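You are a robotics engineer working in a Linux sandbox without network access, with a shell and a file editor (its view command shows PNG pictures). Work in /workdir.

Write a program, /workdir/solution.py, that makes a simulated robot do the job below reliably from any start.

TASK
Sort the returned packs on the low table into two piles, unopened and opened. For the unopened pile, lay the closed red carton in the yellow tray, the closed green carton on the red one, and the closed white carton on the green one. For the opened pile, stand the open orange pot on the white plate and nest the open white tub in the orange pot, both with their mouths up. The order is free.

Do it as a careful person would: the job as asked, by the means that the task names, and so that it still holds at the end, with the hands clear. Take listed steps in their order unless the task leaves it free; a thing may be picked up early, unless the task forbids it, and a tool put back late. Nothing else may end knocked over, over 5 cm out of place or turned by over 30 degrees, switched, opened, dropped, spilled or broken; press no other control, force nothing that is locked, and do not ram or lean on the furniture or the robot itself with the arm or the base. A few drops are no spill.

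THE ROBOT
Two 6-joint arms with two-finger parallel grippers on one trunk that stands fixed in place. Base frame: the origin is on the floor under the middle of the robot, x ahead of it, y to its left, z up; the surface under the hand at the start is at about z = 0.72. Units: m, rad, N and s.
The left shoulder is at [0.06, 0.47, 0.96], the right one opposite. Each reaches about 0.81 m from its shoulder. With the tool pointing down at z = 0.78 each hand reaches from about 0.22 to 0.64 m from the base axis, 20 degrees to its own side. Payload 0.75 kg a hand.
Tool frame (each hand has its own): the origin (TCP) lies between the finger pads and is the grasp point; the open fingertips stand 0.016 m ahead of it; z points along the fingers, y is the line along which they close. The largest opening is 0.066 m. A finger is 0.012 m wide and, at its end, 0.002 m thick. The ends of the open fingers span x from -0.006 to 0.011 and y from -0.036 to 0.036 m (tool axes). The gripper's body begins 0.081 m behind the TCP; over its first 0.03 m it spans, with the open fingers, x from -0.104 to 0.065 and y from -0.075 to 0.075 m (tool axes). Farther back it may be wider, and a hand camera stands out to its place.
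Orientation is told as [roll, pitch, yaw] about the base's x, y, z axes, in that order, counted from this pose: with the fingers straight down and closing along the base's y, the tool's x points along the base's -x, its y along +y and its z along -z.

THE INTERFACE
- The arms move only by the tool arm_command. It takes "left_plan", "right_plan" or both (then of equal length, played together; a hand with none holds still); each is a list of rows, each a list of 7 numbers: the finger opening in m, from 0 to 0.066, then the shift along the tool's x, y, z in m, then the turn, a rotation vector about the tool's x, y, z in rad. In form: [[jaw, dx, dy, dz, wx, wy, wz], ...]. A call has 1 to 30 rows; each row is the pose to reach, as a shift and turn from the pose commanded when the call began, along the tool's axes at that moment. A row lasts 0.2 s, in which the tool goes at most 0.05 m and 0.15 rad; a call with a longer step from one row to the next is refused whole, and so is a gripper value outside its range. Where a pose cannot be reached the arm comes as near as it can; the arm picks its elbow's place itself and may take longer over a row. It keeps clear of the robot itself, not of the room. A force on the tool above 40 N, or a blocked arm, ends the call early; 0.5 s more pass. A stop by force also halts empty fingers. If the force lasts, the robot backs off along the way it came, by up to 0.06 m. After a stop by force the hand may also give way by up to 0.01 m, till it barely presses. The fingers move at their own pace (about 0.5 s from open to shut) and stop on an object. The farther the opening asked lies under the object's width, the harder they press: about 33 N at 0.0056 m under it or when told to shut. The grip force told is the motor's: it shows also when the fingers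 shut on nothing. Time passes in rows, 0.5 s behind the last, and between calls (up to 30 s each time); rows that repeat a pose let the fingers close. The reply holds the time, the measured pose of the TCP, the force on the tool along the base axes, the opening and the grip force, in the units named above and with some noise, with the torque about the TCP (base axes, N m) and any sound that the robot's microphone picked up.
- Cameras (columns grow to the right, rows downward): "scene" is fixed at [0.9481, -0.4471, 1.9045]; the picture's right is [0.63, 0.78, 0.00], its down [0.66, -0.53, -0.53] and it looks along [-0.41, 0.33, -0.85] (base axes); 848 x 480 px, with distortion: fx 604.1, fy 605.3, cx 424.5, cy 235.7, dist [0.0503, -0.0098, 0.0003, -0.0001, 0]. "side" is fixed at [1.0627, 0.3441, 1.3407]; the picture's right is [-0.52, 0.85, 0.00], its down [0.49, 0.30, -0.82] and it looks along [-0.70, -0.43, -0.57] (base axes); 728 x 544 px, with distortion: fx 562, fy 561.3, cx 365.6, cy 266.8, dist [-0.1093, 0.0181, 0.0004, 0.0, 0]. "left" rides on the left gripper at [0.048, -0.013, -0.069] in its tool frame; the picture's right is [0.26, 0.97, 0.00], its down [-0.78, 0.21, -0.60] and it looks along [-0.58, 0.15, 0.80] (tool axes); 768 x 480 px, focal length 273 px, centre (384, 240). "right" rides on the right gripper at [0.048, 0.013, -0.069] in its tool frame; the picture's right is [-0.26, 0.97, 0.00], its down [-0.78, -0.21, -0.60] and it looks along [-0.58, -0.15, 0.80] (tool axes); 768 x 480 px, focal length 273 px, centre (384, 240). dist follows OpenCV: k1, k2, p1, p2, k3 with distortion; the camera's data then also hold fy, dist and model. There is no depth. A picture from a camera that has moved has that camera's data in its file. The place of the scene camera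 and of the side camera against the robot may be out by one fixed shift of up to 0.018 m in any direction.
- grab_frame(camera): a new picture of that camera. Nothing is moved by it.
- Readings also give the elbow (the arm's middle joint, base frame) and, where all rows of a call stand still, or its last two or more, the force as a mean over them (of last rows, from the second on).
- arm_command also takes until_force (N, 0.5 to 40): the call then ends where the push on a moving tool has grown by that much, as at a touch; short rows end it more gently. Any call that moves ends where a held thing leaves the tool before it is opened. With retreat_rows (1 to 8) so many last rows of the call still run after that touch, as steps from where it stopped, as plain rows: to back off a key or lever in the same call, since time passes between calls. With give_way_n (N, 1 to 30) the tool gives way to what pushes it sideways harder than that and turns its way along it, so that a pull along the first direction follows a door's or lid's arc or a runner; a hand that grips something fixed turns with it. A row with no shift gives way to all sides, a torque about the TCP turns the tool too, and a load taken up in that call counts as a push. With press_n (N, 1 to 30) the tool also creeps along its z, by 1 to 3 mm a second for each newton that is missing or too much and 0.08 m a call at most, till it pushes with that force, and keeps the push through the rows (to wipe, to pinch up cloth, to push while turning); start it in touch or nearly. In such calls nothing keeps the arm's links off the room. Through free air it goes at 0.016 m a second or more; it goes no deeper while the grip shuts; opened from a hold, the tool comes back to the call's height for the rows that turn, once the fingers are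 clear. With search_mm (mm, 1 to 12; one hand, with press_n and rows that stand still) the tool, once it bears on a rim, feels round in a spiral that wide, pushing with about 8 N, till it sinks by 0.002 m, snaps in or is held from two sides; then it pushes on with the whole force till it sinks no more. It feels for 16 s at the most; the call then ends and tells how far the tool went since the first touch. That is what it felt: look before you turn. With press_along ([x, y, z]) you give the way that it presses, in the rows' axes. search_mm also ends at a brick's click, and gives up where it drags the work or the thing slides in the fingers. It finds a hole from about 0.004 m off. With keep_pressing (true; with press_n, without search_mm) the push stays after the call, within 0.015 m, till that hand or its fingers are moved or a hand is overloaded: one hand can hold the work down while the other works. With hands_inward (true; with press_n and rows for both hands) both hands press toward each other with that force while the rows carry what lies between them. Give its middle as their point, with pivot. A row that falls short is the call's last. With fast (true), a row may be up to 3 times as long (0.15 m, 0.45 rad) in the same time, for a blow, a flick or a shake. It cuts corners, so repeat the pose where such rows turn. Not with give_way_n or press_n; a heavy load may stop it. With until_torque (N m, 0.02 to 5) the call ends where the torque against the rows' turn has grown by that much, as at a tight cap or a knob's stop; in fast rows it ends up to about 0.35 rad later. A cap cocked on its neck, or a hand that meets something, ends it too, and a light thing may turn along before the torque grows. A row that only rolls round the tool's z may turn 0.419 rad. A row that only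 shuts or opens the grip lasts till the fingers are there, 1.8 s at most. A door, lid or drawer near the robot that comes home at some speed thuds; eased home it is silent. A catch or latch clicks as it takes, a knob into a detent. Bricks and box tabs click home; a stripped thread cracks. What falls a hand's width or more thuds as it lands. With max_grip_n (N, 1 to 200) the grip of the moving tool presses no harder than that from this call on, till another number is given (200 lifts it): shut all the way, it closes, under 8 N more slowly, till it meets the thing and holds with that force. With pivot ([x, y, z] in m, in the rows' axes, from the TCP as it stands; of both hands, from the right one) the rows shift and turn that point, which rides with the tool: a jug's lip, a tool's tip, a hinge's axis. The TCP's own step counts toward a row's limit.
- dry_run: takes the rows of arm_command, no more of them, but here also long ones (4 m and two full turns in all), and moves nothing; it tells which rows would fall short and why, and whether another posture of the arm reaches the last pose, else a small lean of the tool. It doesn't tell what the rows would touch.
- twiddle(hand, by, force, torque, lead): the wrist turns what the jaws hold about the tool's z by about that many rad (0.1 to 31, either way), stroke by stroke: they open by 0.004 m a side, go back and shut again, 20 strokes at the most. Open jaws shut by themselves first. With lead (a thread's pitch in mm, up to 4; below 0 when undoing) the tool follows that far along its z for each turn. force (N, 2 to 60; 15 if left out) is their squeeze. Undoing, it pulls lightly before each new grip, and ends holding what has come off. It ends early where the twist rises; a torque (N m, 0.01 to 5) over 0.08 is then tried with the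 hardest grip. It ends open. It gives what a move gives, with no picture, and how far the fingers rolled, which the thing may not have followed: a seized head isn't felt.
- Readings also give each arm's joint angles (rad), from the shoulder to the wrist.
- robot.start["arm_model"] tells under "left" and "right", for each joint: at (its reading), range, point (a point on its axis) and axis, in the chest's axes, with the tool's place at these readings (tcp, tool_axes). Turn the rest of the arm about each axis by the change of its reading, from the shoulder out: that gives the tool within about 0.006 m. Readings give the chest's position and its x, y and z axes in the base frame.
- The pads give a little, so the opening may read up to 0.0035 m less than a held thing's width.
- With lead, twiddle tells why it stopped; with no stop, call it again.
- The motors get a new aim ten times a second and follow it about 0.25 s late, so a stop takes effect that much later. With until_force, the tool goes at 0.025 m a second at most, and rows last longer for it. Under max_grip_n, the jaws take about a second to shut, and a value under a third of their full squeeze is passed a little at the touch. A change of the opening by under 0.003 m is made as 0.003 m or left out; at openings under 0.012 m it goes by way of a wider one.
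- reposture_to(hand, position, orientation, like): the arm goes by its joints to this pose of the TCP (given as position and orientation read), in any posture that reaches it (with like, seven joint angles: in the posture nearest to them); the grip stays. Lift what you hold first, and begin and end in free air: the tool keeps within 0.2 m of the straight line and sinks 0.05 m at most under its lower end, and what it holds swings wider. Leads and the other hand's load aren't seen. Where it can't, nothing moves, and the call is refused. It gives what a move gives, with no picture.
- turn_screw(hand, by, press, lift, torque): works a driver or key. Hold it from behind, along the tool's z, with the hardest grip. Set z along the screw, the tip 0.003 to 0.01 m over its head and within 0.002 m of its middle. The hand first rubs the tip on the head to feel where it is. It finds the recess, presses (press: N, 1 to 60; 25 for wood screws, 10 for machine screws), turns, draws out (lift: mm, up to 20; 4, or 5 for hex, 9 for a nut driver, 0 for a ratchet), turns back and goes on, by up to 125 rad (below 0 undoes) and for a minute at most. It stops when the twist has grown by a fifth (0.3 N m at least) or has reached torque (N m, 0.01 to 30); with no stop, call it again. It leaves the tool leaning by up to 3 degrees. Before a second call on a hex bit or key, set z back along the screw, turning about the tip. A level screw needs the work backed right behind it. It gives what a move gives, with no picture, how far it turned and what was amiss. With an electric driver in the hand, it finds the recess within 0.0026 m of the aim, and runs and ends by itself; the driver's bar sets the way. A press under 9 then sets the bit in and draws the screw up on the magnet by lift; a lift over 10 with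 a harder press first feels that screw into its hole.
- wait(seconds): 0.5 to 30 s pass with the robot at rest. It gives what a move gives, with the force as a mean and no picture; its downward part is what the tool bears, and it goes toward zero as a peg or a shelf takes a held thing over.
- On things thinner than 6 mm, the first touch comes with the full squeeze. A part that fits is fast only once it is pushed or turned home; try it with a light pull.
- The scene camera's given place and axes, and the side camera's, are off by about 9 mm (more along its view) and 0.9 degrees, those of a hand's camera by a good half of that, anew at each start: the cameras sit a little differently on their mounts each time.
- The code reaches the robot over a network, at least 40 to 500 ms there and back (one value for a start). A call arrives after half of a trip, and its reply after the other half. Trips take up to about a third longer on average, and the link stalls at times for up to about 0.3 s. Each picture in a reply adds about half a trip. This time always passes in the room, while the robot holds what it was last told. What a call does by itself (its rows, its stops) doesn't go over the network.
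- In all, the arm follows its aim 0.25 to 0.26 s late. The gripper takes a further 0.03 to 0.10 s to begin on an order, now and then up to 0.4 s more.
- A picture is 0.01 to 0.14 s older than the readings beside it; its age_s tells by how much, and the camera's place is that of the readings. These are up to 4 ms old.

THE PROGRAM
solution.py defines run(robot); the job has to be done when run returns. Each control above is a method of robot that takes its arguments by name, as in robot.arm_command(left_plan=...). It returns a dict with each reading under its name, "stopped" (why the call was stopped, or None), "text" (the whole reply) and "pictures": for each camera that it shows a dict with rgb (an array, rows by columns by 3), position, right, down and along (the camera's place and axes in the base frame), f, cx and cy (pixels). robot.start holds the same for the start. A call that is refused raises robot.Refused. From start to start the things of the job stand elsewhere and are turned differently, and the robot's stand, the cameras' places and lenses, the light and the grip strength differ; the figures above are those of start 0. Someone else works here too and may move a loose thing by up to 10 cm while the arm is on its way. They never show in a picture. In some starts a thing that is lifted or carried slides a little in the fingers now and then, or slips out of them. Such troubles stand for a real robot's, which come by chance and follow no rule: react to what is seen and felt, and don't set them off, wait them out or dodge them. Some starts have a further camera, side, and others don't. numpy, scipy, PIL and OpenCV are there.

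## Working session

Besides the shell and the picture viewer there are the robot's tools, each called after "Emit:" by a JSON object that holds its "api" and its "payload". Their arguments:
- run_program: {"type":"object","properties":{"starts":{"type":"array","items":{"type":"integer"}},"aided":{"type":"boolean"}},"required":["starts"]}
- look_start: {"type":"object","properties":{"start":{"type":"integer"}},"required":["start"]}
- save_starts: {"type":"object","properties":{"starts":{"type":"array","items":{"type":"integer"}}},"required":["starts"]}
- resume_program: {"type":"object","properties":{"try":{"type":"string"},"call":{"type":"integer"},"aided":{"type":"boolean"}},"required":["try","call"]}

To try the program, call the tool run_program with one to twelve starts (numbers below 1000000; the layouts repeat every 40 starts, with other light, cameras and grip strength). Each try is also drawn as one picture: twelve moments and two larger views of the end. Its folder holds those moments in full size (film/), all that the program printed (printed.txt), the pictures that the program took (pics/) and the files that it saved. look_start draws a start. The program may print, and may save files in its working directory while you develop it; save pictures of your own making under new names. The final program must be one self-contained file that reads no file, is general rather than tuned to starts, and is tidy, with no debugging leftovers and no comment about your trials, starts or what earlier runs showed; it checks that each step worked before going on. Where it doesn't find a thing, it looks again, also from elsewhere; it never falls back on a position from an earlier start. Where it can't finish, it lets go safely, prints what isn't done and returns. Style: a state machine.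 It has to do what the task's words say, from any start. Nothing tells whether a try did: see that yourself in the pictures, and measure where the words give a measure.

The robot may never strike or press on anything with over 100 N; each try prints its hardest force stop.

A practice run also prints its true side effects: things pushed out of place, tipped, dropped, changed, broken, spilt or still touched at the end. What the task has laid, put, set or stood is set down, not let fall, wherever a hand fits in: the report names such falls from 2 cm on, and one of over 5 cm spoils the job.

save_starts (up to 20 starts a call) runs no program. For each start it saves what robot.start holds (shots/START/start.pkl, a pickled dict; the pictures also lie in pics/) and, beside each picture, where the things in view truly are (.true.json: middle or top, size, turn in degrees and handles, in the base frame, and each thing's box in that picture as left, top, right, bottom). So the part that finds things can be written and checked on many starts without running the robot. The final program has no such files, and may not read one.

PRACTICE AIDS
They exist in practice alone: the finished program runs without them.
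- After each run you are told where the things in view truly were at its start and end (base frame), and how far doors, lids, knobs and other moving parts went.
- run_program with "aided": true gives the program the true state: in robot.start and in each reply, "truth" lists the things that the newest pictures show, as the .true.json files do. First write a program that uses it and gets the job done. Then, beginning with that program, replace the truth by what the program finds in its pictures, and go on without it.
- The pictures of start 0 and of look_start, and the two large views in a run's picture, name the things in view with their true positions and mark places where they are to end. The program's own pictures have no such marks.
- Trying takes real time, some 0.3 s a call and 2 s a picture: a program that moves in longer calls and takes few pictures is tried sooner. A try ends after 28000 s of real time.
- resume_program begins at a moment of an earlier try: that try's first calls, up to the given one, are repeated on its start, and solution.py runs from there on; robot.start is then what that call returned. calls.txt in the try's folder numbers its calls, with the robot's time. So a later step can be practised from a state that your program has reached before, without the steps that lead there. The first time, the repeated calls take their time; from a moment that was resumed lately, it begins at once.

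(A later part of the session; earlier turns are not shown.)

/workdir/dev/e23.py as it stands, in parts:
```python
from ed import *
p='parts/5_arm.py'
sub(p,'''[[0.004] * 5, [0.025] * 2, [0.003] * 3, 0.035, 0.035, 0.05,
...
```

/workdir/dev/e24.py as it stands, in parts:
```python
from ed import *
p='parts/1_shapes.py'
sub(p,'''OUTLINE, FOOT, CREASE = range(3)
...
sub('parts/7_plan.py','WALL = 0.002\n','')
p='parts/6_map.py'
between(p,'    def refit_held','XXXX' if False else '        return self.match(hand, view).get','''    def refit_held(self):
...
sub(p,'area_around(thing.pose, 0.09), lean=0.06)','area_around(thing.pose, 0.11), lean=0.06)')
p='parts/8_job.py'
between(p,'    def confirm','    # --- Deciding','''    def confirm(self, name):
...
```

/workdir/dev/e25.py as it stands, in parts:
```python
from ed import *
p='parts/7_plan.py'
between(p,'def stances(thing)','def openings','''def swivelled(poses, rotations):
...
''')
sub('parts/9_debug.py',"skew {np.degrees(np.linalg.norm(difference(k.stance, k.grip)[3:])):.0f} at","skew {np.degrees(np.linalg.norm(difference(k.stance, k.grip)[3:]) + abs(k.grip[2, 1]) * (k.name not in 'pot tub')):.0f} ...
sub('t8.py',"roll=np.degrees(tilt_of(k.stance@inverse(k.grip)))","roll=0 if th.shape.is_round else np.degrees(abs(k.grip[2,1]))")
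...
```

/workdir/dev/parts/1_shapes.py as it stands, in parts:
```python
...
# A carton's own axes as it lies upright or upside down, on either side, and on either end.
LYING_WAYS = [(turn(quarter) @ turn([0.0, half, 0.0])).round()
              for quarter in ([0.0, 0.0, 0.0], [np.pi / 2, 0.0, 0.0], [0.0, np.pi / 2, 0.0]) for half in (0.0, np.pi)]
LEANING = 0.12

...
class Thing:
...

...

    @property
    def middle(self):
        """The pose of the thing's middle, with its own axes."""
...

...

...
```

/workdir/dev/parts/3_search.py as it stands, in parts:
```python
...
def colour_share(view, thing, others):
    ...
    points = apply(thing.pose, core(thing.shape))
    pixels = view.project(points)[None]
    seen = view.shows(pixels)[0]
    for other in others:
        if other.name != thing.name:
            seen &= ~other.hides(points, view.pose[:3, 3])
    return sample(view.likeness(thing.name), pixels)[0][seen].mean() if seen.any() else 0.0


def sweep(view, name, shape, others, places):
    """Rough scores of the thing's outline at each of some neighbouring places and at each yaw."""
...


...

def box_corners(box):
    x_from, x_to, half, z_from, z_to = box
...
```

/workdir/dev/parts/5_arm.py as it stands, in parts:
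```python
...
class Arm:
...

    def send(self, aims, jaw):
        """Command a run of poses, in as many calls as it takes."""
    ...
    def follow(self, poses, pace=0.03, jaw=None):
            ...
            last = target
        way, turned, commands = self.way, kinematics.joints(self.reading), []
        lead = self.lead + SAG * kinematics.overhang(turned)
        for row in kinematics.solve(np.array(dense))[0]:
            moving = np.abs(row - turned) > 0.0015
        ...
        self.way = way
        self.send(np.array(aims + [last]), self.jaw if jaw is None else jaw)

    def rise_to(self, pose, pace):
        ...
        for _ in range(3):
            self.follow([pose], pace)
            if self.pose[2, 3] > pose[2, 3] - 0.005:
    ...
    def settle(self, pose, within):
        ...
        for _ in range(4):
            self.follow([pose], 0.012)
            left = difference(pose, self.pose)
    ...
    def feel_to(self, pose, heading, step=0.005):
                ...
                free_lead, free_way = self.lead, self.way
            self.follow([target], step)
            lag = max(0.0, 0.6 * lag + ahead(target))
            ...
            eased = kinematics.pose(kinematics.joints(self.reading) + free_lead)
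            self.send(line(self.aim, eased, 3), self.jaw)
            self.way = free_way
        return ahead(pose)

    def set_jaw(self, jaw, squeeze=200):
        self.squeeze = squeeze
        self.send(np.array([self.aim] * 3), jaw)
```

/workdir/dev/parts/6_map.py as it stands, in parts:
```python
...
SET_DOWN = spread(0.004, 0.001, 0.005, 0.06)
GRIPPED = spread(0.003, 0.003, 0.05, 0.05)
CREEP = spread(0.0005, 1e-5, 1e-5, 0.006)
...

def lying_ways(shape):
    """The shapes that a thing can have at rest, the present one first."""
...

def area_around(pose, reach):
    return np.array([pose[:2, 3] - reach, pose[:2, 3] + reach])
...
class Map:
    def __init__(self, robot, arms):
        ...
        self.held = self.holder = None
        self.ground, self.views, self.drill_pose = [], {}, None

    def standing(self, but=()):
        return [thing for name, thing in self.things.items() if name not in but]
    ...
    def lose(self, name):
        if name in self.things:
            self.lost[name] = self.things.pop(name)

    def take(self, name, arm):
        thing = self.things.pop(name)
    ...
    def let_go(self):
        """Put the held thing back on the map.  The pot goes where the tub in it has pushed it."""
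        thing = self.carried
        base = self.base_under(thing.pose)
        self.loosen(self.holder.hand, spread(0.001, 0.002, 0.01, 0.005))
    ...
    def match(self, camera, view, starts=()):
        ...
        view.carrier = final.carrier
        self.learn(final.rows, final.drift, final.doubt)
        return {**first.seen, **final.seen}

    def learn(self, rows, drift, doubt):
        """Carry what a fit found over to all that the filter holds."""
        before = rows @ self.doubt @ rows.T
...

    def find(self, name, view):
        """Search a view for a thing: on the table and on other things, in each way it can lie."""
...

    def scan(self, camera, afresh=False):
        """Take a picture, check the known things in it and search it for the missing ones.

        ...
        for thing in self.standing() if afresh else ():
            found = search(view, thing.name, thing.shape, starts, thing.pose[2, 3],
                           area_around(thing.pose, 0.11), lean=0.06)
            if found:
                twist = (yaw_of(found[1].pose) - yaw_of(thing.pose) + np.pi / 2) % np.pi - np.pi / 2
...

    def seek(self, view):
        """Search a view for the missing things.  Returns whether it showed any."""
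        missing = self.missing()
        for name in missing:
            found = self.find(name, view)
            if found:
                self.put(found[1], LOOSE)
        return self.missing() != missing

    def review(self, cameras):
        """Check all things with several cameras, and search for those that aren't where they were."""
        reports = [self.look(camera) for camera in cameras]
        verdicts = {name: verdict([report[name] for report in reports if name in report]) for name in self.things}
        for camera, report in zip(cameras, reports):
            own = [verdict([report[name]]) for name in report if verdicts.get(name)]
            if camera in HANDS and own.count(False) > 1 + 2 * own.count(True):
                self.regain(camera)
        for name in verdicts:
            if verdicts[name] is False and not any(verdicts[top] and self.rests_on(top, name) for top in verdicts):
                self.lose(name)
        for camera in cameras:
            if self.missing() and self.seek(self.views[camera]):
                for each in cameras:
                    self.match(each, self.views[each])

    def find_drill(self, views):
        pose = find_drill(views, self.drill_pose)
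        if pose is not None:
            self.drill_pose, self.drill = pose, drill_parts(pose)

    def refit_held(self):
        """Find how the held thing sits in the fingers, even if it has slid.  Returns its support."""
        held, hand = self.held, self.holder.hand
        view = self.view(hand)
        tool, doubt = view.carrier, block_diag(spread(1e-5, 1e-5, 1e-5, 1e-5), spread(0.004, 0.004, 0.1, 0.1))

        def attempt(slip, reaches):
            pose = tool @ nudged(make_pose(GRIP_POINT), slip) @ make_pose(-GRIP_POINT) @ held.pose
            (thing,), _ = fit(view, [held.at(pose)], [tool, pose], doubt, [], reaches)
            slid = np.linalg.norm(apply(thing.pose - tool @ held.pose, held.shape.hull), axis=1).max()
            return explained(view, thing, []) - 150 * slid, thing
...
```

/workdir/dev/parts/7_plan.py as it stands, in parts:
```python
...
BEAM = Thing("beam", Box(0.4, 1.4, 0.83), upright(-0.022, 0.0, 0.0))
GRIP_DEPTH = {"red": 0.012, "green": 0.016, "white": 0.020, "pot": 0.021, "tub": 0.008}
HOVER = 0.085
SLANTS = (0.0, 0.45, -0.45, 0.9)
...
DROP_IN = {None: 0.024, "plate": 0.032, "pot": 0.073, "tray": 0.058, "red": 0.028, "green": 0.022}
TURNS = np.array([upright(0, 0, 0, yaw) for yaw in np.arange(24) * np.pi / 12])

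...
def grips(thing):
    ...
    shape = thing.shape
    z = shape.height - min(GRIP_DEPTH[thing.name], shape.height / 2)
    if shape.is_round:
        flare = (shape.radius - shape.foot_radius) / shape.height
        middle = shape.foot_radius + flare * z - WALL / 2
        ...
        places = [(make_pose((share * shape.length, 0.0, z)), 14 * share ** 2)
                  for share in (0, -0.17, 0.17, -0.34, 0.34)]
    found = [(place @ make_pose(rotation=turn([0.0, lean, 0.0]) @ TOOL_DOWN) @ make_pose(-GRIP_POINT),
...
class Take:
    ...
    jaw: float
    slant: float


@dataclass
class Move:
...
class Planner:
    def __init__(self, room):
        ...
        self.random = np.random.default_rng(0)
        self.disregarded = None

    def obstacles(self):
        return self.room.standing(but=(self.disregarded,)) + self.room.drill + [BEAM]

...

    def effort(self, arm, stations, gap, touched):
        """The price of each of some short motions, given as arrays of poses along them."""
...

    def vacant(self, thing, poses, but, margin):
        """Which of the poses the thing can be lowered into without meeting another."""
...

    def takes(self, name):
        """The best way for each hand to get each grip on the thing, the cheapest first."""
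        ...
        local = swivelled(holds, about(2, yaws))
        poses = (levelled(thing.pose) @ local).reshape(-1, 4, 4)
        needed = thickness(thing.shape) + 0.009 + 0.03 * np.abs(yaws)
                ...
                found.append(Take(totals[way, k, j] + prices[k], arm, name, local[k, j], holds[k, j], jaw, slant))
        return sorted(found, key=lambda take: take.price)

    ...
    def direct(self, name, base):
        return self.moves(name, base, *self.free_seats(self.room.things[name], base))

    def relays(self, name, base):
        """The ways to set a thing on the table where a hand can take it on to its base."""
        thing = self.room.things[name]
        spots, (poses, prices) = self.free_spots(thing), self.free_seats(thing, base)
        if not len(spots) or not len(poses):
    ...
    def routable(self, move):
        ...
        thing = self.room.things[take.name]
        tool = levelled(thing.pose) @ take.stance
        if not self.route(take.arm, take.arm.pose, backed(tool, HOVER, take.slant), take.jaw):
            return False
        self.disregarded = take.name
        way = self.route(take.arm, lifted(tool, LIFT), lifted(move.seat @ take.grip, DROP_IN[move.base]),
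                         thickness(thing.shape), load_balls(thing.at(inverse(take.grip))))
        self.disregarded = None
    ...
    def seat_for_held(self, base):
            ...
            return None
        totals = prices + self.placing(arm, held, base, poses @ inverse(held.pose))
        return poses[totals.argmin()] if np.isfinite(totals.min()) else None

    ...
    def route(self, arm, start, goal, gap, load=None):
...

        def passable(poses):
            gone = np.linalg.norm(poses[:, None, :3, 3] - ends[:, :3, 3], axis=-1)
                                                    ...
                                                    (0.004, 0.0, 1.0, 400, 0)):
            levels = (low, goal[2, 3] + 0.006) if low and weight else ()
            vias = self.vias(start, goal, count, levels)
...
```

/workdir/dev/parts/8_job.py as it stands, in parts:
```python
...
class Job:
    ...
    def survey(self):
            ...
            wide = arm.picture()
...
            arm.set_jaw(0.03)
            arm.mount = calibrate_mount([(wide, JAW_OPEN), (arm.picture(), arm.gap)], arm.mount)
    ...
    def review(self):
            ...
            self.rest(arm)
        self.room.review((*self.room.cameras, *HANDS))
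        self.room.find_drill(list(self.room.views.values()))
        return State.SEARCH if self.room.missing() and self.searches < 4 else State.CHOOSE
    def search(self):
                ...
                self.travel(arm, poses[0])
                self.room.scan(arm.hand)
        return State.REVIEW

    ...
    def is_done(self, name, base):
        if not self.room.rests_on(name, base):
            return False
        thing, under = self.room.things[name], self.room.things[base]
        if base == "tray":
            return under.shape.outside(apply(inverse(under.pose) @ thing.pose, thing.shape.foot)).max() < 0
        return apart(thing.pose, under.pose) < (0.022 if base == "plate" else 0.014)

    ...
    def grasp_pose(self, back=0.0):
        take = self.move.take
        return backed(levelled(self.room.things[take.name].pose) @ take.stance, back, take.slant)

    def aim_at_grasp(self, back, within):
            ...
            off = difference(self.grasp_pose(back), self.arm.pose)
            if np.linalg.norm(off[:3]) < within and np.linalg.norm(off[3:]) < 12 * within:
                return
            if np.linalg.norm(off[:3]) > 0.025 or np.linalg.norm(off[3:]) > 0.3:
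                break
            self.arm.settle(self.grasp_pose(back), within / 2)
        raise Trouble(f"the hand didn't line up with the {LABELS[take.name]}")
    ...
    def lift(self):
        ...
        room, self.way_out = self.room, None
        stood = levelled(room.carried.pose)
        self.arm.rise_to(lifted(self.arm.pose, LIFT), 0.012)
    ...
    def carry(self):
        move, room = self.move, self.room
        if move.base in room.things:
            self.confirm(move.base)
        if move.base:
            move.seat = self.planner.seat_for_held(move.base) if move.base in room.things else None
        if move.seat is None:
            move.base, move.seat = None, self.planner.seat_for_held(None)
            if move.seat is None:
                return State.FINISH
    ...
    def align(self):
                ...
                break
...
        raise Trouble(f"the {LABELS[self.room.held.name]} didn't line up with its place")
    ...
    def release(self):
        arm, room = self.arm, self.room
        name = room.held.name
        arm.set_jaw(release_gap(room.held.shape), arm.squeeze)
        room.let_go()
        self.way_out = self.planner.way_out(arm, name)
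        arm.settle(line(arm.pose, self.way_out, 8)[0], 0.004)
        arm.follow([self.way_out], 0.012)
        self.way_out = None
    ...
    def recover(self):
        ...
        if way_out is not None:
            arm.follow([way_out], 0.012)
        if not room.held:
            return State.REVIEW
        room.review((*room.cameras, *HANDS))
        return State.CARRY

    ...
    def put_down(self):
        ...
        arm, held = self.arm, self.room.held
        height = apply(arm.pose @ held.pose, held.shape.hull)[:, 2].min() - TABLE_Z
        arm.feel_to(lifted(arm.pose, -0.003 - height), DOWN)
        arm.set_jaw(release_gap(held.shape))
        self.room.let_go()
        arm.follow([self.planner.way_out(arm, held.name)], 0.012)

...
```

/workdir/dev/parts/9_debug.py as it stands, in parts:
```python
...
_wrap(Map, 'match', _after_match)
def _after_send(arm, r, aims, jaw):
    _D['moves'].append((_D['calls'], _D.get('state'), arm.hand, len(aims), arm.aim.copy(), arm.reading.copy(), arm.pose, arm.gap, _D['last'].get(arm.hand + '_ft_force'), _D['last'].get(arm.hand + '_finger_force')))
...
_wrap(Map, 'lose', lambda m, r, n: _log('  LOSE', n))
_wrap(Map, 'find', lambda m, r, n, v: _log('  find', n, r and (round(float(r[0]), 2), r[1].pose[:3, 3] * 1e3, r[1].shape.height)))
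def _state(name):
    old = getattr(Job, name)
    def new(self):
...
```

```bash
cd /workdir/dev; export OMP_NUM_THREADS=1 OPENBLAS_NUM_THREADS=1; python - <<'E'
from ed import *
p='parts/3_search.py'
between(p,'''def sweep(view''','''def box_corners''','''def attitudes(shape, tumbled):
    """Poses over the origin in which a thing may rest: as it is or, tumbled, on any face or edge."""
    count = 1 if shape.is_round else 15 if tumbled else int(np.pi * shape.radius / 0.009)
    yaws = np.array([upright(0, 0, 0, yaw) for yaw in np.arange(count) * np.pi / count])
    if not tumbled:
        return yaws
    poses = []
    for axis, angle in itertools.product(range(3), np.arange(7) * np.pi / 8):
        pose = make_pose(rotation=turn([angle + (angle > 1.5) * np.pi / 8, 0, 0]) @ np.roll(np.eye(3), axis, 0))
        pose = pose @ upright(0, 0, -shape.height / 2)
        poses.append(yaws @ lifted(pose, -apply(pose, shape.hull)[:, 2].min()))
    return np.concatenate(poses)


def sweep(view, thing, others, places, poses):
    """Rough scores of the thing's outline in each of the poses, set at each of some neighbouring places."""
    middle, eye, shape = places.mean(0), view.pose[:3, 3], thing.shape
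    shifts = (places - middle)[:, None]
    probes = (places[::7, None] + circle(6) * shape.radius).reshape(-1, 3)
    hiders = [other for other in others if other.hides(probes, eye).any()]
    scale = view.focal[0] / np.linalg.norm(middle + [0, 0, shape.height] - eye)
    grain = view.grain(1.5 * 2 ** np.clip(np.round(np.log2(0.002 * scale)), 0, 2))
    likeness, scores = view.likeness(thing.name), []
    for pose in make_pose(middle) @ poses:
        points, directions, kinds = shape.edges(apply(inverse(pose), eye))
        points, directions = apply(pose, points[::2]), directions[::2] @ pose[:3, :3].T
        _, normals = projected_edges(view, points, directions, apply(pose, [0, 0, 0.8 * shape.height]))
        pixels = view.project(points + shifts)
        seen = view.shows(pixels)
        for other in hiders:
            seen &= ~other.hides((points + shifts).reshape(-1, 3), eye).reshape(seen.shape)
        doubled = np.c_[normals[:, 0] ** 2 - normals[:, 1] ** 2, 2 * normals[:, 0] * normals[:, 1]]
        edges = np.minimum((sample(grain, pixels) * doubled).sum(-1), 0.7)
        border = kinds[::2] != CREASE
        step = max(3.0, 0.006 * scale) * normals[border]
        inner, outer = (sample(likeness, pixels[:, border] + way * step) for way in (-1, 1))
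        colour = np.where(seen[:, border], inner - outer, 0.1).mean(1)
        scores.append(np.where(seen, edges, 0.15).mean(1) + colour * (0.8 if thing.name in COLOURS else 0.3))
    return np.array(scores)


def likely_places(views, thing, others, z, area, height):
    """The free places at the level z over which, at the given height, the views show the thing's colour."""
    places = grid(*area, 0.006)
    places = np.c_[places, np.full(len(places), z)]
    slim = -thing.shape.outside(np.zeros(3))
    for other in others:
        if abs(other.pose[2, 3] - z) < 0.002:
            places = places[other.shape.outside(apply(inverse(other.pose), places)) > slim - 0.02]
    if not len(places):
        return places
    tint = 0.0
    for view in views:
        pixels = view.project(places[:, None] + circle(10) * 0.8 * slim + [0, 0, height])
        tint = tint + (sample(view.likeness(thing.name), pixels) * view.shows(pixels)).mean(1)
    return places[tint > max(0.12, (0.25 if thing.name == "tub" else 0.5) * tint.max())]


def mean_support(reports):
    """The support that some views give together, from their pairs of support and visible share."""
    borne, shares = np.transpose(reports)
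    return borne @ shares / max(shares.sum(), 1e-6)


def search(views, thing, others, z, area=WORKSPACE, lean=0.01, tumbled=False):
    """Look for a thing that rests at the level z.  Returns its support and the thing there, or None."""
    poses = attitudes(thing.shape, tumbled)
    places = likely_places(views, thing, others, z, area, 0.025 if tumbled else thing.shape.height)
    tiles, rough = np.floor((places[:, :2] - area[0]) / 0.09) @ [1, 100], []
    for tile in np.unique(tiles):
        here = places[tiles == tile]
        scores = np.mean([sweep(view, thing, others, here, poses) for view in views], axis=0)
        rough += [(row.max(), shifted(pose, here[row.argmax()])) for pose, row in zip(poses, scores)]
    doubt = spread(0.01, 0.005, 0.25, 0.25) if tumbled else spread(0.01, 0.004, lean, 0.1)
    best = (0.0, 0.0, None)
    for score, pose in sorted(rough, key=lambda entry: -entry[0])[:16 if tumbled else 5]:
        found = refine(views, lying(thing.name, thing.at(pose).middle), doubt, others, (10, 6, 4, 3, 2))
        reports = [support(view, found, others) for view in views]
        borne = (mean_support(reports) * ramp(max(share for _, share in reports), 0.15, 0.4)
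                 * ramp(max(colour_share(view, found, others) for view in views), 0.02, 0.12))
        if borne + score > best[0]:
            best = (borne + score, borne, lying(thing.name, found.middle))
    _, borne, found = best
    if borne < SURE:
        return None
    if tumbled and found.leans:
        return borne, found
    top = views[0].project(apply(found.pose, [[0, 0, found.shape.height]]))
    x, y, _ = views[0].on_level(top, z + found.shape.height)[0]
    return borne, found.at(upright(x, y, z, yaw_of(found.pose)))


''')
sub(p,'''    pixels = view.project(points)[None]
    seen = view.shows(pixels)[0]
    for other in others:
        if other.name != thing.name:
            seen &= ~other.hides(points, view.pose[:3, 3])
    return sample(view.likeness(thing.name), pixels)[0][seen].mean() if seen.any() else 0.0
''','''    pixels = view.project(points[in_sight(view, points, thing.name, others)])
    return sample(view.likeness(thing.name), pixels[None]).mean() if len(pixels) else 0.0
''')
sub(p,'''    for axis, angle in itertools.product(range(3), np.arange(7) * np.pi / 8):
        pose = make_pose(rotation=turn([angle + (angle > 1.5) * np.pi / 8, 0, 0]) @ np.roll(np.eye(3), axis, 0))
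''','''    for axis, eighths in itertools.product(range(3), (0, 1, 2, 3, 5, 6, 7)):
        pose = make_pose(rotation=turn([eighths * np.pi / 8, 0, 0]) @ np.roll(np.eye(3), axis, 0))
''')

p='parts/6_map.py'
between(p,'''def lying_ways(shape):''','''def area_around''','')
sub(p,'''GRIPPED =''','''TUMBLED = spread(0.005, 0.004, 0.08, 0.08)
GRIPPED =''')
sub(p,'''        self.ground, self.views, self.drill_pose = [], {}, None
''','''        self.ground, self.views, self.drill_pose = [], {}, None
        self.labels, self.votes = {}, dict.fromkeys(CARTONS, 1.0)
''')
sub(p,'''            self.lost[name] = self.things.pop(name)
''','''            self.lost[name] = self.things.pop(name)
            self.votes[name] = 0.0
''')
sub(p,'''    @property
    def carried(self):''','''    def headroom(self, thing):
        """By how much a thing has to rise to be clear of the table and of the things that it is over."""
        hull = apply(thing.pose, thing.shape.hull)
        tops = [other.pose[2, 3] + other.shape.height for other in self.standing(but=(thing.name,))
                if other.shape.outside(apply(inverse(other.pose), hull)).min() < 0]
        return max(tops, default=TABLE_Z) + 0.012 - thing.bottom

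    @property
    def carried(self):''')
sub(p,'''        thing = self.carried
        base = self''','''        thing = lying(self.held.name, self.carried.middle)
        base = self''')
sub(p,'''        self.learn(final.rows, final.drift, final.doubt)
''','''        self.learn(final.rows, final.drift, final.doubt)
        for thing in final.things:
            if thing.name in CARTONS and thing.name in self.things:
                self.heed_label(self.things[thing.name], read_label(view, thing, hiders))
''')
sub(p,'''    def learn(self, rows''','''    def heed_label(self, thing, label):
        """Tell a carton's top from its bottom by its label, and keep the sharpest picture of that."""
        name, known = thing.name, self.labels.get(thing.name)
        if label is None:
            return
        if known:
            self.votes[name] = min(self.votes[name] + known.same_way_up(label), 1.0)
        if self.votes[name] < -0.03:
            thing.axes, self.votes[name] = thing.axes * [-1, 1, -1], -self.votes[name]
        elif self.votes[name] == 1.0 and (known is None or label.sharpness > known.sharpness):
            self.labels[name] = label

    def learn(self, rows''')
between(p,'''    def find(self, name, view):''','''    def scan(self''','''    def find_again(self, name, views):
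        """Search views for a lost thing: near where it was and then all over, as it lay and then tumbled."""
        others, last = self.placed() + self.drill, self.lost[name]
        near = [(TABLE_Z, np.clip(area_around(last.pose, 0.16), *WORKSPACE))]
        if name not in ("tray", "plate"):
            near += [(base.seat, area_around(base.pose, base.shape.radius))
                     for base in self.standing() if apart(base.pose, last.pose) < 0.25]
        results = []
        for levels, tumbled in itertools.product((near, [(TABLE_Z, WORKSPACE)]), (False, True)[:1 + (name in CARTONS)]):
            results += filter(None, [search(views, last, others, z, area, tumbled=tumbled) for z, area in levels])
            if any(borne > 0.72 for borne, _ in results):
                break
        if results:
            found = max(results, key=lambda result: result[0])[1]
            self.put(lying(name, found.middle @ FLIP) if found.axes[2, 2] < 0 else found,
                     TUMBLED if found.leans else LOOSE)

''')
sub(p,'''        """Take a picture, check the known things in it and search it for the missing ones.''','''        """Take a picture, check the known things in it and search it for those not yet seen.''')
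sub(p,'''            found = search(view, thing.name, thing.shape, starts, thing.pose[2, 3],
                           area_around(thing.pose, 0.11), lean=0.06)
            if found:''','''            found = search([view], thing, starts, thing.pose[2, 3], area_around(thing.pose, 0.11), lean=0.06)
            if found:''')
between(p,'''    def seek(self, view):''','''    def find_drill(self''','''    def seek(self, view):
        """Search a view for the things not yet seen.  Returns whether it showed any."""
        missing = self.missing()
        for name in missing:
            if name not in self.lost:
                thing = Thing(name, SHAPES[name], np.eye(4))
                found = search([view], thing, self.placed() + self.drill, TABLE_Z, lean=0.03)
                if found:
                    self.put(found[1], LOOSE)
        return self.missing() != missing

    def review(self):
        """Check all things with all cameras, and search for those that aren't where they were."""
        cameras = (*self.cameras, *HANDS)
        reports = [self.look(camera) for camera in cameras]
        seen = {name: [report[name] for report in reports if name in report] for name in self.things}
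        verdicts = {name: verdict(seen[name]) for name in seen}
        for camera, report in zip(cameras, reports):
            own = [verdict([report[name]]) for name in report if verdicts.get(name)]
            if camera in HANDS and own.count(False) > 1 + 2 * own.count(True):
                self.regain(camera)
        doubted = [name for name in seen if any(share > 0.3 for _, share in seen[name])
                   and mean_support(seen[name]) < SURE - 0.04
                   and not any(verdicts[top] and self.rests_on(top, name) for top in verdicts)]
        for name in doubted:
            self.lose(name)
        missing, views = self.missing(), [self.views[camera] for camera in cameras]
        for name in sorted(self.lost, key=lambda name: (name not in doubted, list(SHAPES).index(name))):
            self.find_again(name, views)
            if name in self.lost and verdicts.get(name):
                self.put(self.lost[name], SET_DOWN)
        for view in views:
            self.seek(view)
        if self.missing() != missing:
            for camera, view in zip(cameras, views):
                self.match(camera, view)

''')
sub(p,'''        tool, doubt = view.carrier, block_diag(spread(1e-5, 1e-5, 1e-5, 1e-5), spread(0.004, 0.004, 0.1, 0.1))
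''','''        tool = view.carrier
''')
sub(p,'''            (thing,), _ = fit(view, [held.at(pose)], [tool, pose], doubt, [], reaches)
''','''            thing = refine([view], held.at(pose), spread(0.004, 0.004, 0.1, 0.1), [], reaches)
''')
sub(p,'''            thing.axes, self.votes[name] = thing.axes * [-1, 1, -1], -self.votes[name]
''','''            thing.axes, self.votes[name] = thing.axes * FLIPPED, -self.votes[name]
''')
sub(p,'''            self.put(lying(name, found.middle @ FLIP) if found.axes[2, 2] < 0 else found,
                     TUMBLED if found.leans else LOOSE)
''','''            if found.axes[2, 2] < 0:
                found.axes = found.axes * FLIPPED
            self.put(found, TUMBLED if found.leans else LOOSE)
''')
p='parts/1_shapes.py'
between(p,'''LYING_WAYS =''','''LEANING =''','''FLIPPED = np.array([-1, 1, -1])
LYING_WAYS = [turn(np.pi / 2 * axis).round() * signs
              for axis in np.array([[0, 0, 0], [1, 0, 0], [0, 1, 0]]) for signs in (1, FLIPPED)]
''')

p='parts/5_arm.py'
between(p,'''    def send(self, aims''','''        way, turned, commands''','''    def send(self, aims):
        """Command a run of poses, in as many calls as it takes.

        Returns False if the arm was stopped while nearly straight, where its friction reads as a force.
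        """
        for first in range(0, len(aims), 30):
            chunk = aims[first:first + 30]
            rows = [[float(v) for v in (self.jaw, *step[:3, 3], *turn_vector(step[:3, :3]))]
                    for step in inverse(self.aim) @ chunk]
            reply = self.robot.arm_command(**{f"{self.hand}_plan": rows}, max_grip_n=self.squeeze)
            self.note(reply)
            self.aim = chunk[-1]
            if reply["stopped"] or "short" in reply["text"]:
                self.aim, self.way = self.reading, np.zeros(6)
                if "force" in (reply["stopped"] or "") and self.kinematics.solve(self.aim[None])[1][0] > 0.555:
                    return False
                raise Trouble(f"the {self.hand} arm stopped: {reply['stopped'] or 'out of reach'}")
        return True

    def insist(self, attempt):
        if not any(attempt() for _ in range(4)):
            raise Trouble(f"the {self.hand} arm is stopped by force again and again")

    def head_for(self, pose, pace):
        """Command a straight move to a true pose, at most pace metres a row."""
        kinematics, target = self.kinematics, self.reading_at(pose)
        dense = line(self.reading, target, steps_between(self.reading, target, pace, min(0.11, 6 * pace)))
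''')
sub(p,"kinematics.solve(np.array(dense))[0]","kinematics.solve(dense)[0]")
sub(p,'''        self.send(np.array(aims + [last]), self.jaw if jaw is None else jaw)
''','''        return self.send(np.array(aims + [last]))

    def follow(self, pose, pace=0.012):
        self.insist(lambda: self.head_for(pose, pace))
''')
sub(p,"self.follow([pose], pace)","self.follow(pose, pace)")
sub(p,"self.follow([pose], 0.012)","self.follow(pose)")
sub(p,"self.follow([target], step)","self.head_for(target, step)")
sub(p,'''            self.send(line(self.aim, eased, 3), self.jaw)
            self.way = free_way
''','''            self.way = free_way
            self.send(line(self.aim, eased, 3))
''')
sub(p,'''        self.squeeze = squeeze
        self.send(np.array([self.aim] * 3), jaw)
''','''        self.jaw, self.squeeze = jaw, squeeze
        self.insist(lambda: self.send(np.array([self.aim] * 3)))
''')

p='parts/7_plan.py'
sub(p,'''GRIP_DEPTH = {"red": 0.012, "green": 0.016, "white": 0.020, "pot": 0.021, "tub": 0.008}
''','''PINCH_DEPTH = {"pot": 0.021, "tub": 0.008}
''')
sub(p,'''    z = shape.height - min(GRIP_DEPTH[thing.name], shape.height / 2)
    if shape.is_round:
''','''    z = shape.height - PINCH_DEPTH.get(thing.name, min(0.4 * shape.height, 0.02))
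    if shape.is_round:
''')
sub(p,'''for share in (0, -0.17, 0.17, -0.34, 0.34)]''','''for share in (0, -0.17, 0.17, -0.34, 0.34) if (0.5 - abs(share)) * shape.length > 0.01]''')
sub(p,'''    slant: float

''','''    slant: float
    key: tuple

''')
sub(p,'''        self.disregarded = None

    def obstacles''','''        self.disregarded = None
        self.setbacks = Counter()

    def obstacles''')
between(p,'''    def effort(self''','''    def vacant(self''','''    def effort(self, arm, stations, gap, touched, least=0.001):
        """The price of each of some short motions, given as arrays of poses along them."""
        strain, room = np.zeros(len(stations[0])), np.ones(len(stations[0]))
        for poses in stations:
            strain[strain < 1] = np.maximum(strain[strain < 1], arm.strain(poses[strain < 1]))
        for poses in stations:
            possible = (strain < 1) & (room > least)
            if possible.any():
                room[possible] = np.minimum(room[possible], self.clearance(arm, poses[possible], gap, touched))
        twist = arm.kinematics.solve(stations[0])[0][:, [3, 5]]
        prices = 1.6 * strain ** 4 + 4 * np.maximum(1 - room / 0.028, 0) ** 3 + twist ** 2 @ [0.08, 0.04]
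        return np.where((strain < 1) & (room > least), prices, np.inf)

    def lift_for(self, thing):
        return max(LIFT, self.room.headroom(thing))

    def picking(self, arm, name, tools, jaw, slant=0.0, lift=LIFT):
        way = [backed(tools, distance, slant) for distance in (HOVER, 0.055, 0.028)]
        prices = self.effort(arm, [tools, lifted(tools, lift)] + way, jaw, (name,))
        rise = 0.058 if SHAPES[name].is_round else 0.04
        return np.where(way[0][:, 2, 3] - tools[:, 2, 3] > rise, prices + abs(slant), np.inf)

    def placing(self, arm, thing, base, tools, least=0.001):
        touched = (thing.name,) if base in (None, "tray") else (thing.name, base)
        prices, steep = np.full(len(tools), np.inf), -tools[:, 2, 2] > 0.48
        tools = tools[steep]
        way = [backed(tools, 0.035), backed(tools, HOVER), lifted(tools, DROP_IN[base])]
        prices[steep] = (self.effort(arm, [tools] + way, release_gap(thing.shape), touched, least)
                         + 2 * ramp(-tools[:, 2, 2], 0.68, 0.48))
        return prices

''')
sub(p,'''    def takes(self, name):''','''    def turned_spots(self, thing):
        """Poses on the open table in which a tipped carton is a quarter turn nearer to upright, and prices."""
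        poses = []
        for angle in (-np.pi / 2, np.pi / 2):
            pose = make_pose(rotation=turn([0.0, angle, 0.0]))
            turned = lying(thing.name, thing.at(pose).middle)
            if turned.turns_to_upright < thing.turns_to_upright:
                poses.append(self.free_spots(turned) @ inverse(turned.pose) @ pose)
        poses = np.concatenate(poses)
        far = np.min([np.linalg.norm(poses[:, :2, 3] - arm.kinematics.shoulder[:2], axis=1)
                      for arm in self.room.arms.values()], axis=0)
        return poses, 3 * np.linalg.norm(poses[:, :2, 3] - thing.pose[:2, 3], axis=1) + ramp(far, 0.48, 0.62)

    def aims(self, thing, base):
        """What a thing is to be set on next, the poses that it may take there, and their prices."""
        return (None, *self.turned_spots(thing)) if thing.turns_to_upright else (base, *self.free_seats(thing, base))

    def takes(self, name):''')
between(p,'''        poses = (levelled(thing.pose) @ local)''','''        return sorted(found, key=lambda take''','''        poses, lift = (thing.stand @ local).reshape(-1, 4, 4), self.lift_for(thing)
        needed = min(thickness(thing.shape) + 0.009, JAW_OPEN - 0.001) + 0.03 * np.abs(yaws)
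        ways, found = list(itertools.product(openings(thing.shape), SLANTS)), []
        for arm in self.room.arms.values():
            totals = np.array([self.picking(arm, name, poses, jaw, slant, lift).reshape(len(tools), -1)
                               + np.where(jaw > needed, narrow + extras, np.inf) for (jaw, narrow), slant in ways])
            for k in np.flatnonzero(np.isfinite(totals).any((0, 2))):
                way, j = np.unravel_index(totals[:, k].argmin(), totals[:, k].shape)
                ((jaw, _), slant), key = ways[way], (name, arm.hand, k)
                price = totals[way, k, j] + prices[k] + self.setbacks[key]
                found.append(Take(price, arm, name, local[k, j], holds[k, j], jaw, slant, key))
''')
sub(p,'''        return self.moves(name, base, *self.free_seats(self.room.things[name], base))''','''        return self.moves(name, *self.aims(self.room.things[name], base))''')
sub(p,'''where a hand can take it on to its base."""
        thing = self.room.things[name]
        spots, (poses, prices) = self.free_spots(thing), self.free_seats(thing, base)''','''where a hand can take it on to its next place."""
        thing = self.room.things[name]
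        spots, (base, poses, prices) = self.free_spots(thing), self.aims(thing, base)''')
sub(p,'''        tool = levelled(thing.pose) @ take.stance
''','''        tool = thing.stand @ take.stance
''')
sub(p,'''        way = self.route(take.arm, lifted(tool, LIFT), lifted(move.seat @ take.grip, DROP_IN[move.base]),
''','''        way = self.route(take.arm, lifted(tool, self.lift_for(thing)), lifted(move.seat @ take.grip, DROP_IN[move.base]),
''')
sub(p,'''poses @ inverse(held.pose))
''','''poses @ inverse(held.pose), least=-0.004)
''')
between(p,'''        def passable(poses):''','''            levels = (low''','''        def over(poses, thing):
            return thing.shape.outside(apply(inverse(thing.pose) @ poses, load[:, :3])).min(1) < 0.01

        def passable(poses):
            gone = np.linalg.norm(poses[:, None, :3, 3] - ends[:, :3, 3], axis=-1)
            needed = np.minimum(wide, (end_room - 0.003 + widening * gone).min(1))
            limit = np.maximum(easy, (end_strain + 0.05 - 0.6 * gone).max(1))
            free = (arm.strain(poses) < limit) & (room_at(poses) > needed)
            for thing in bystanders if round_them else ():
                free &= ~over(poses, thing)
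            return free

        low, bystanders = None, []
        if load is not None:
            low = start[2, 3] - apply(start, load[:, :3])[:, 2].min() + TABLE_Z + LIFT
            bystanders = [thing for thing in self.room.standing(but=(self.disregarded,)) if not over(ends, thing).any()]
        for wide, widening, easy, count, weight, round_them in DEMANDS:
''')
sub(p,'''TURNS = np''','''
# What is asked of a way, from much to little: its clearance, how fast that grows from the ends, the
# strain, the number of poses tried, the toll on a load's height, and that the load goes round things.
DEMANDS = ((0.022, 0.15, 0.7, 70, 12, True), (0.022, 0.15, 0.95, 70, 12, True), (0.018, 0.10, 0.95, 100, 3, True),
           (0.018, 0.10, 0.95, 100, 3, False), (0.013, 0.05, 1.0, 400, 0, False), (0.004, 0.0, 1.0, 400, 0, False))
TURNS = np''')

p='parts/8_job.py'
sub(p,'''            arm.follow([lifted(arm.pose, max(0.02, 1.12 - arm.pose[2, 3]))], jaw=0.03)
''','''            arm.follow(lifted(arm.pose, max(0.02, 1.12 - arm.pose[2, 3])), 0.03)
''')
sub(p,'''        self.room.review((*self.room.cameras, *HANDS))
''','''        self.room.review()
''')
sub(p,'''        room.review((*room.cameras, *HANDS))
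''','''        room.review()
''')
sub(p,'''                self.room.scan(arm.hand)
''','''                self.room.review()
''')
sub(p,'''        if not self.room.rests_on(name, base):
            return False
        thing, under = self.room.things[name], self.room.things[base]
''','''        if not self.room.rests_on(name, base):
            return False
        thing, under = self.room.things[name], self.room.things[base]
        if thing.leans or thing.turns_to_upright:
            return False
''')
sub(p,"backed(levelled(self.room.things[take.name].pose) @ take.stance","backed(self.room.things[take.name].stand @ take.stance")
sub(p,'''            if np.linalg.norm(off[:3]) < within and np.linalg.norm(off[3:]) < 12 * within:
''','''            spare = (take.jaw - thickness(self.room.things[take.name].shape)) / 2 - 0.001
            between = back == HOVER or abs(off[:3] @ self.arm.pose[:3, 1]) < spare
            if between and np.linalg.norm(off[:3]) < within and np.linalg.norm(off[3:]) < 12 * within:
''')
sub(p,"self.arm.settle(self.grasp_pose(back), within / 2)","self.arm.settle(self.grasp_pose(back), min(within, spare) / 2)")
sub(p,"stood = levelled(room.carried.pose)","stood = room.carried.stand")
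sub(p,'''        move, room = self.move, self.room
        if move.base in room.things:''','''        move, room = self.move, self.room
        if room.headroom(room.carried) > 0.006:
            self.arm.rise_to(lifted(self.arm.pose, room.headroom(room.carried)), 0.012)
        if move.base in room.things:''')
sub(p,'''        if move.seat is None:
            move.base, move.seat = None''','''        if move.seat is None:
            self.planner.setbacks[move.take.key] += 1
            move.base, move.seat = None''')
sub(p,"self.arm.follow([lifted(above, np.clip(-off[2], -0.004, 0.008))], 0.012)","self.arm.follow(lifted(above, np.clip(-off[2], -0.004, 0.008)))")
sub(p,"arm.follow([self.way_out], 0.012)","arm.follow(self.way_out)")
sub(p,"arm.follow([way_out], 0.012)","arm.follow(way_out)")
sub(p,"arm.follow([self.planner.way_out(arm, held.name)], 0.012)","arm.follow(self.planner.way_out(arm, held.name))")
sub(p,'''        arm, room = self.arm, self.room
        if room.held and not''','''        arm, room = self.arm, self.room
        if self.move:
            self.planner.setbacks[self.move.take.key] += 0.5
        if room.held and not''')
sub(p,'''        height = apply(arm.pose @ held.pose, held.shape.hull)[:, 2].min() - TABLE_Z
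        arm.feel_to(lifted(arm.pose, -0.003 - height), DOWN)''','''        arm.feel_to(lifted(arm.pose, TABLE_Z - 0.003 - self.room.carried.bottom), DOWN)''')

p='parts/9_debug.py'
sub(p,"def _after_send(arm, r, aims, jaw):","def _after_send(arm, r, aims):")
sub(p,"""_wrap(Map, 'find', lambda m, r, n, v: _log('  find', n, r and (round(float(r[0]), 2), r[1].pose[:3, 3] * 1e3, r[1].shape.height)))
""","""_search = search
def search(views, thing, others, z, area=WORKSPACE, lean=0.01, tumbled=False):
    t = time.time(); r = _search(views, thing, others, z, area, lean, tumbled)
    if len(views) > 1: _log(f'  find {thing.name} z{z:.3f} tumbled {tumbled} {time.time() - t:.0f}s', r and f'{r[0]:.2f} {r[1].middle[:3, 3] * 1e3} h{r[1].shape.height} tilt {np.degrees(tilt_of(r[1].pose)):.0f}')
    return r
_find_again = Map.find_again
def _fa(m, name, views):
    pk = lambda t: (t.name, t.pose, t.axes, t.shape.height, t.middle)
    pickle.dump((name, [dict(vars(v), layers={}, rgb=v.rgb.astype(np.uint8)) for v in views], [pk(t) for t in m.placed()], m.drill_pose, pk(m.lost[name]), _D['truth'].get(name)), open(f"lost_{_D['calls']}_{name}.pkl", 'wb'))
    _find_again(m, name, views)
Map.find_again = _fa
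_wrap(Map, 'put', lambda m, r, t, d: t.name in CARTONS and (t.leans or t.turns_to_upright) and _log('  PUT', t.name, 'top', t.middle[:3, 2], 'turns', t.turns_to_upright))
""")
sub(p,"""f"jaw {k.jaw:.3f} slant""","""f"turns {self.room.things[k.name].turns_to_upright} votes {self.room.votes.get(k.name, 0):.2f} jaw {k.jaw:.3f} slant""")
E
./build.sh; time python t8.py "[2,5,15,29,1]"; cat t6.py | head -30
```

```text
2  pot:l4/0.1 tub:l3/0.0 red:r10/0.3 gre:l40o12/3.5(9s) whi:l45o14/2.2
5  pot:r16/0.3(10s) tub:r20/0.4 red:l20o31/9.7(12s) gre:l30/1.4(10s) whi:l25/1.8
15  pot:r30/0.7 tub:r35/0.9 red>T:l0/9.2(11s) red:l30o31/8.0(16s) gre:l35o12/2.1 whi:l45r7/2.4
29  pot:r25/0.6 tub:r30/0.7 red:l31r7o15/8.0(9s) gre>T:l7r7/4.3 gre:l40/1.6(11s) whi>T:l5/3.0 whi:l45/1.5
1  pot:r16/0.2 tub:r20/0.4 red:l25/3.7 gre:l30/0.9 whi:l26r7/2.1
# survey replay on run-004 logs
from dbg import *
import time
class Fake:
    def __init__(s,st): s.start=st
    def grab_frame(s,camera): return {'pictures':s.start['pictures']}
def err(m,P): return ' '.join(f"{n[:2]}{(t.pose[:2,3]-P[n].pose[:2,3])*1e3}" for n,t in m.things.items())
for s in eval(sys.argv[1]):
    st,th=load(s); P=tposes(th); rb=Fake(st); arms={h:Arm(rb,h) for h in HANDS}; m=Map(rb,arms); t=time.time(); views=[]
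    for h in HANDS: arms[h].mount=calibrate_mount([(st['pictures'][h],.066)],arms[h].mount)
    out=''
    for i,c in enumerate(['scene']+list(HANDS)):
        v,seen=m.scan(c,afresh=i>0); views.append(v); out+=' '+c[0]+':'+','.join(f'{a:.1f}' for a,b in seen.values() if b>.3)
    E=np.array([t.pose[:2,3]-P[n].pose[:2,3] for n,t in m.things.items()])*1e3
    views[0].carrier=m.cameras['scene']; d=find_drill(views)
    print(s,len(m.things),out,'mean',E.mean(0),'rel',abs(E-E.mean(0)).max().round(1),'drill',None if d is None else np.r_[(d[:2,3]-th['gun']['xy'])*1e3-E.mean(0),(np.degrees(yaw_of(d))-th['gun']['yaw']+180)%360-180].round(),round(time.time()-t))
real	2m53.602s
user	2m49.579s
sys	0m3.870s
```

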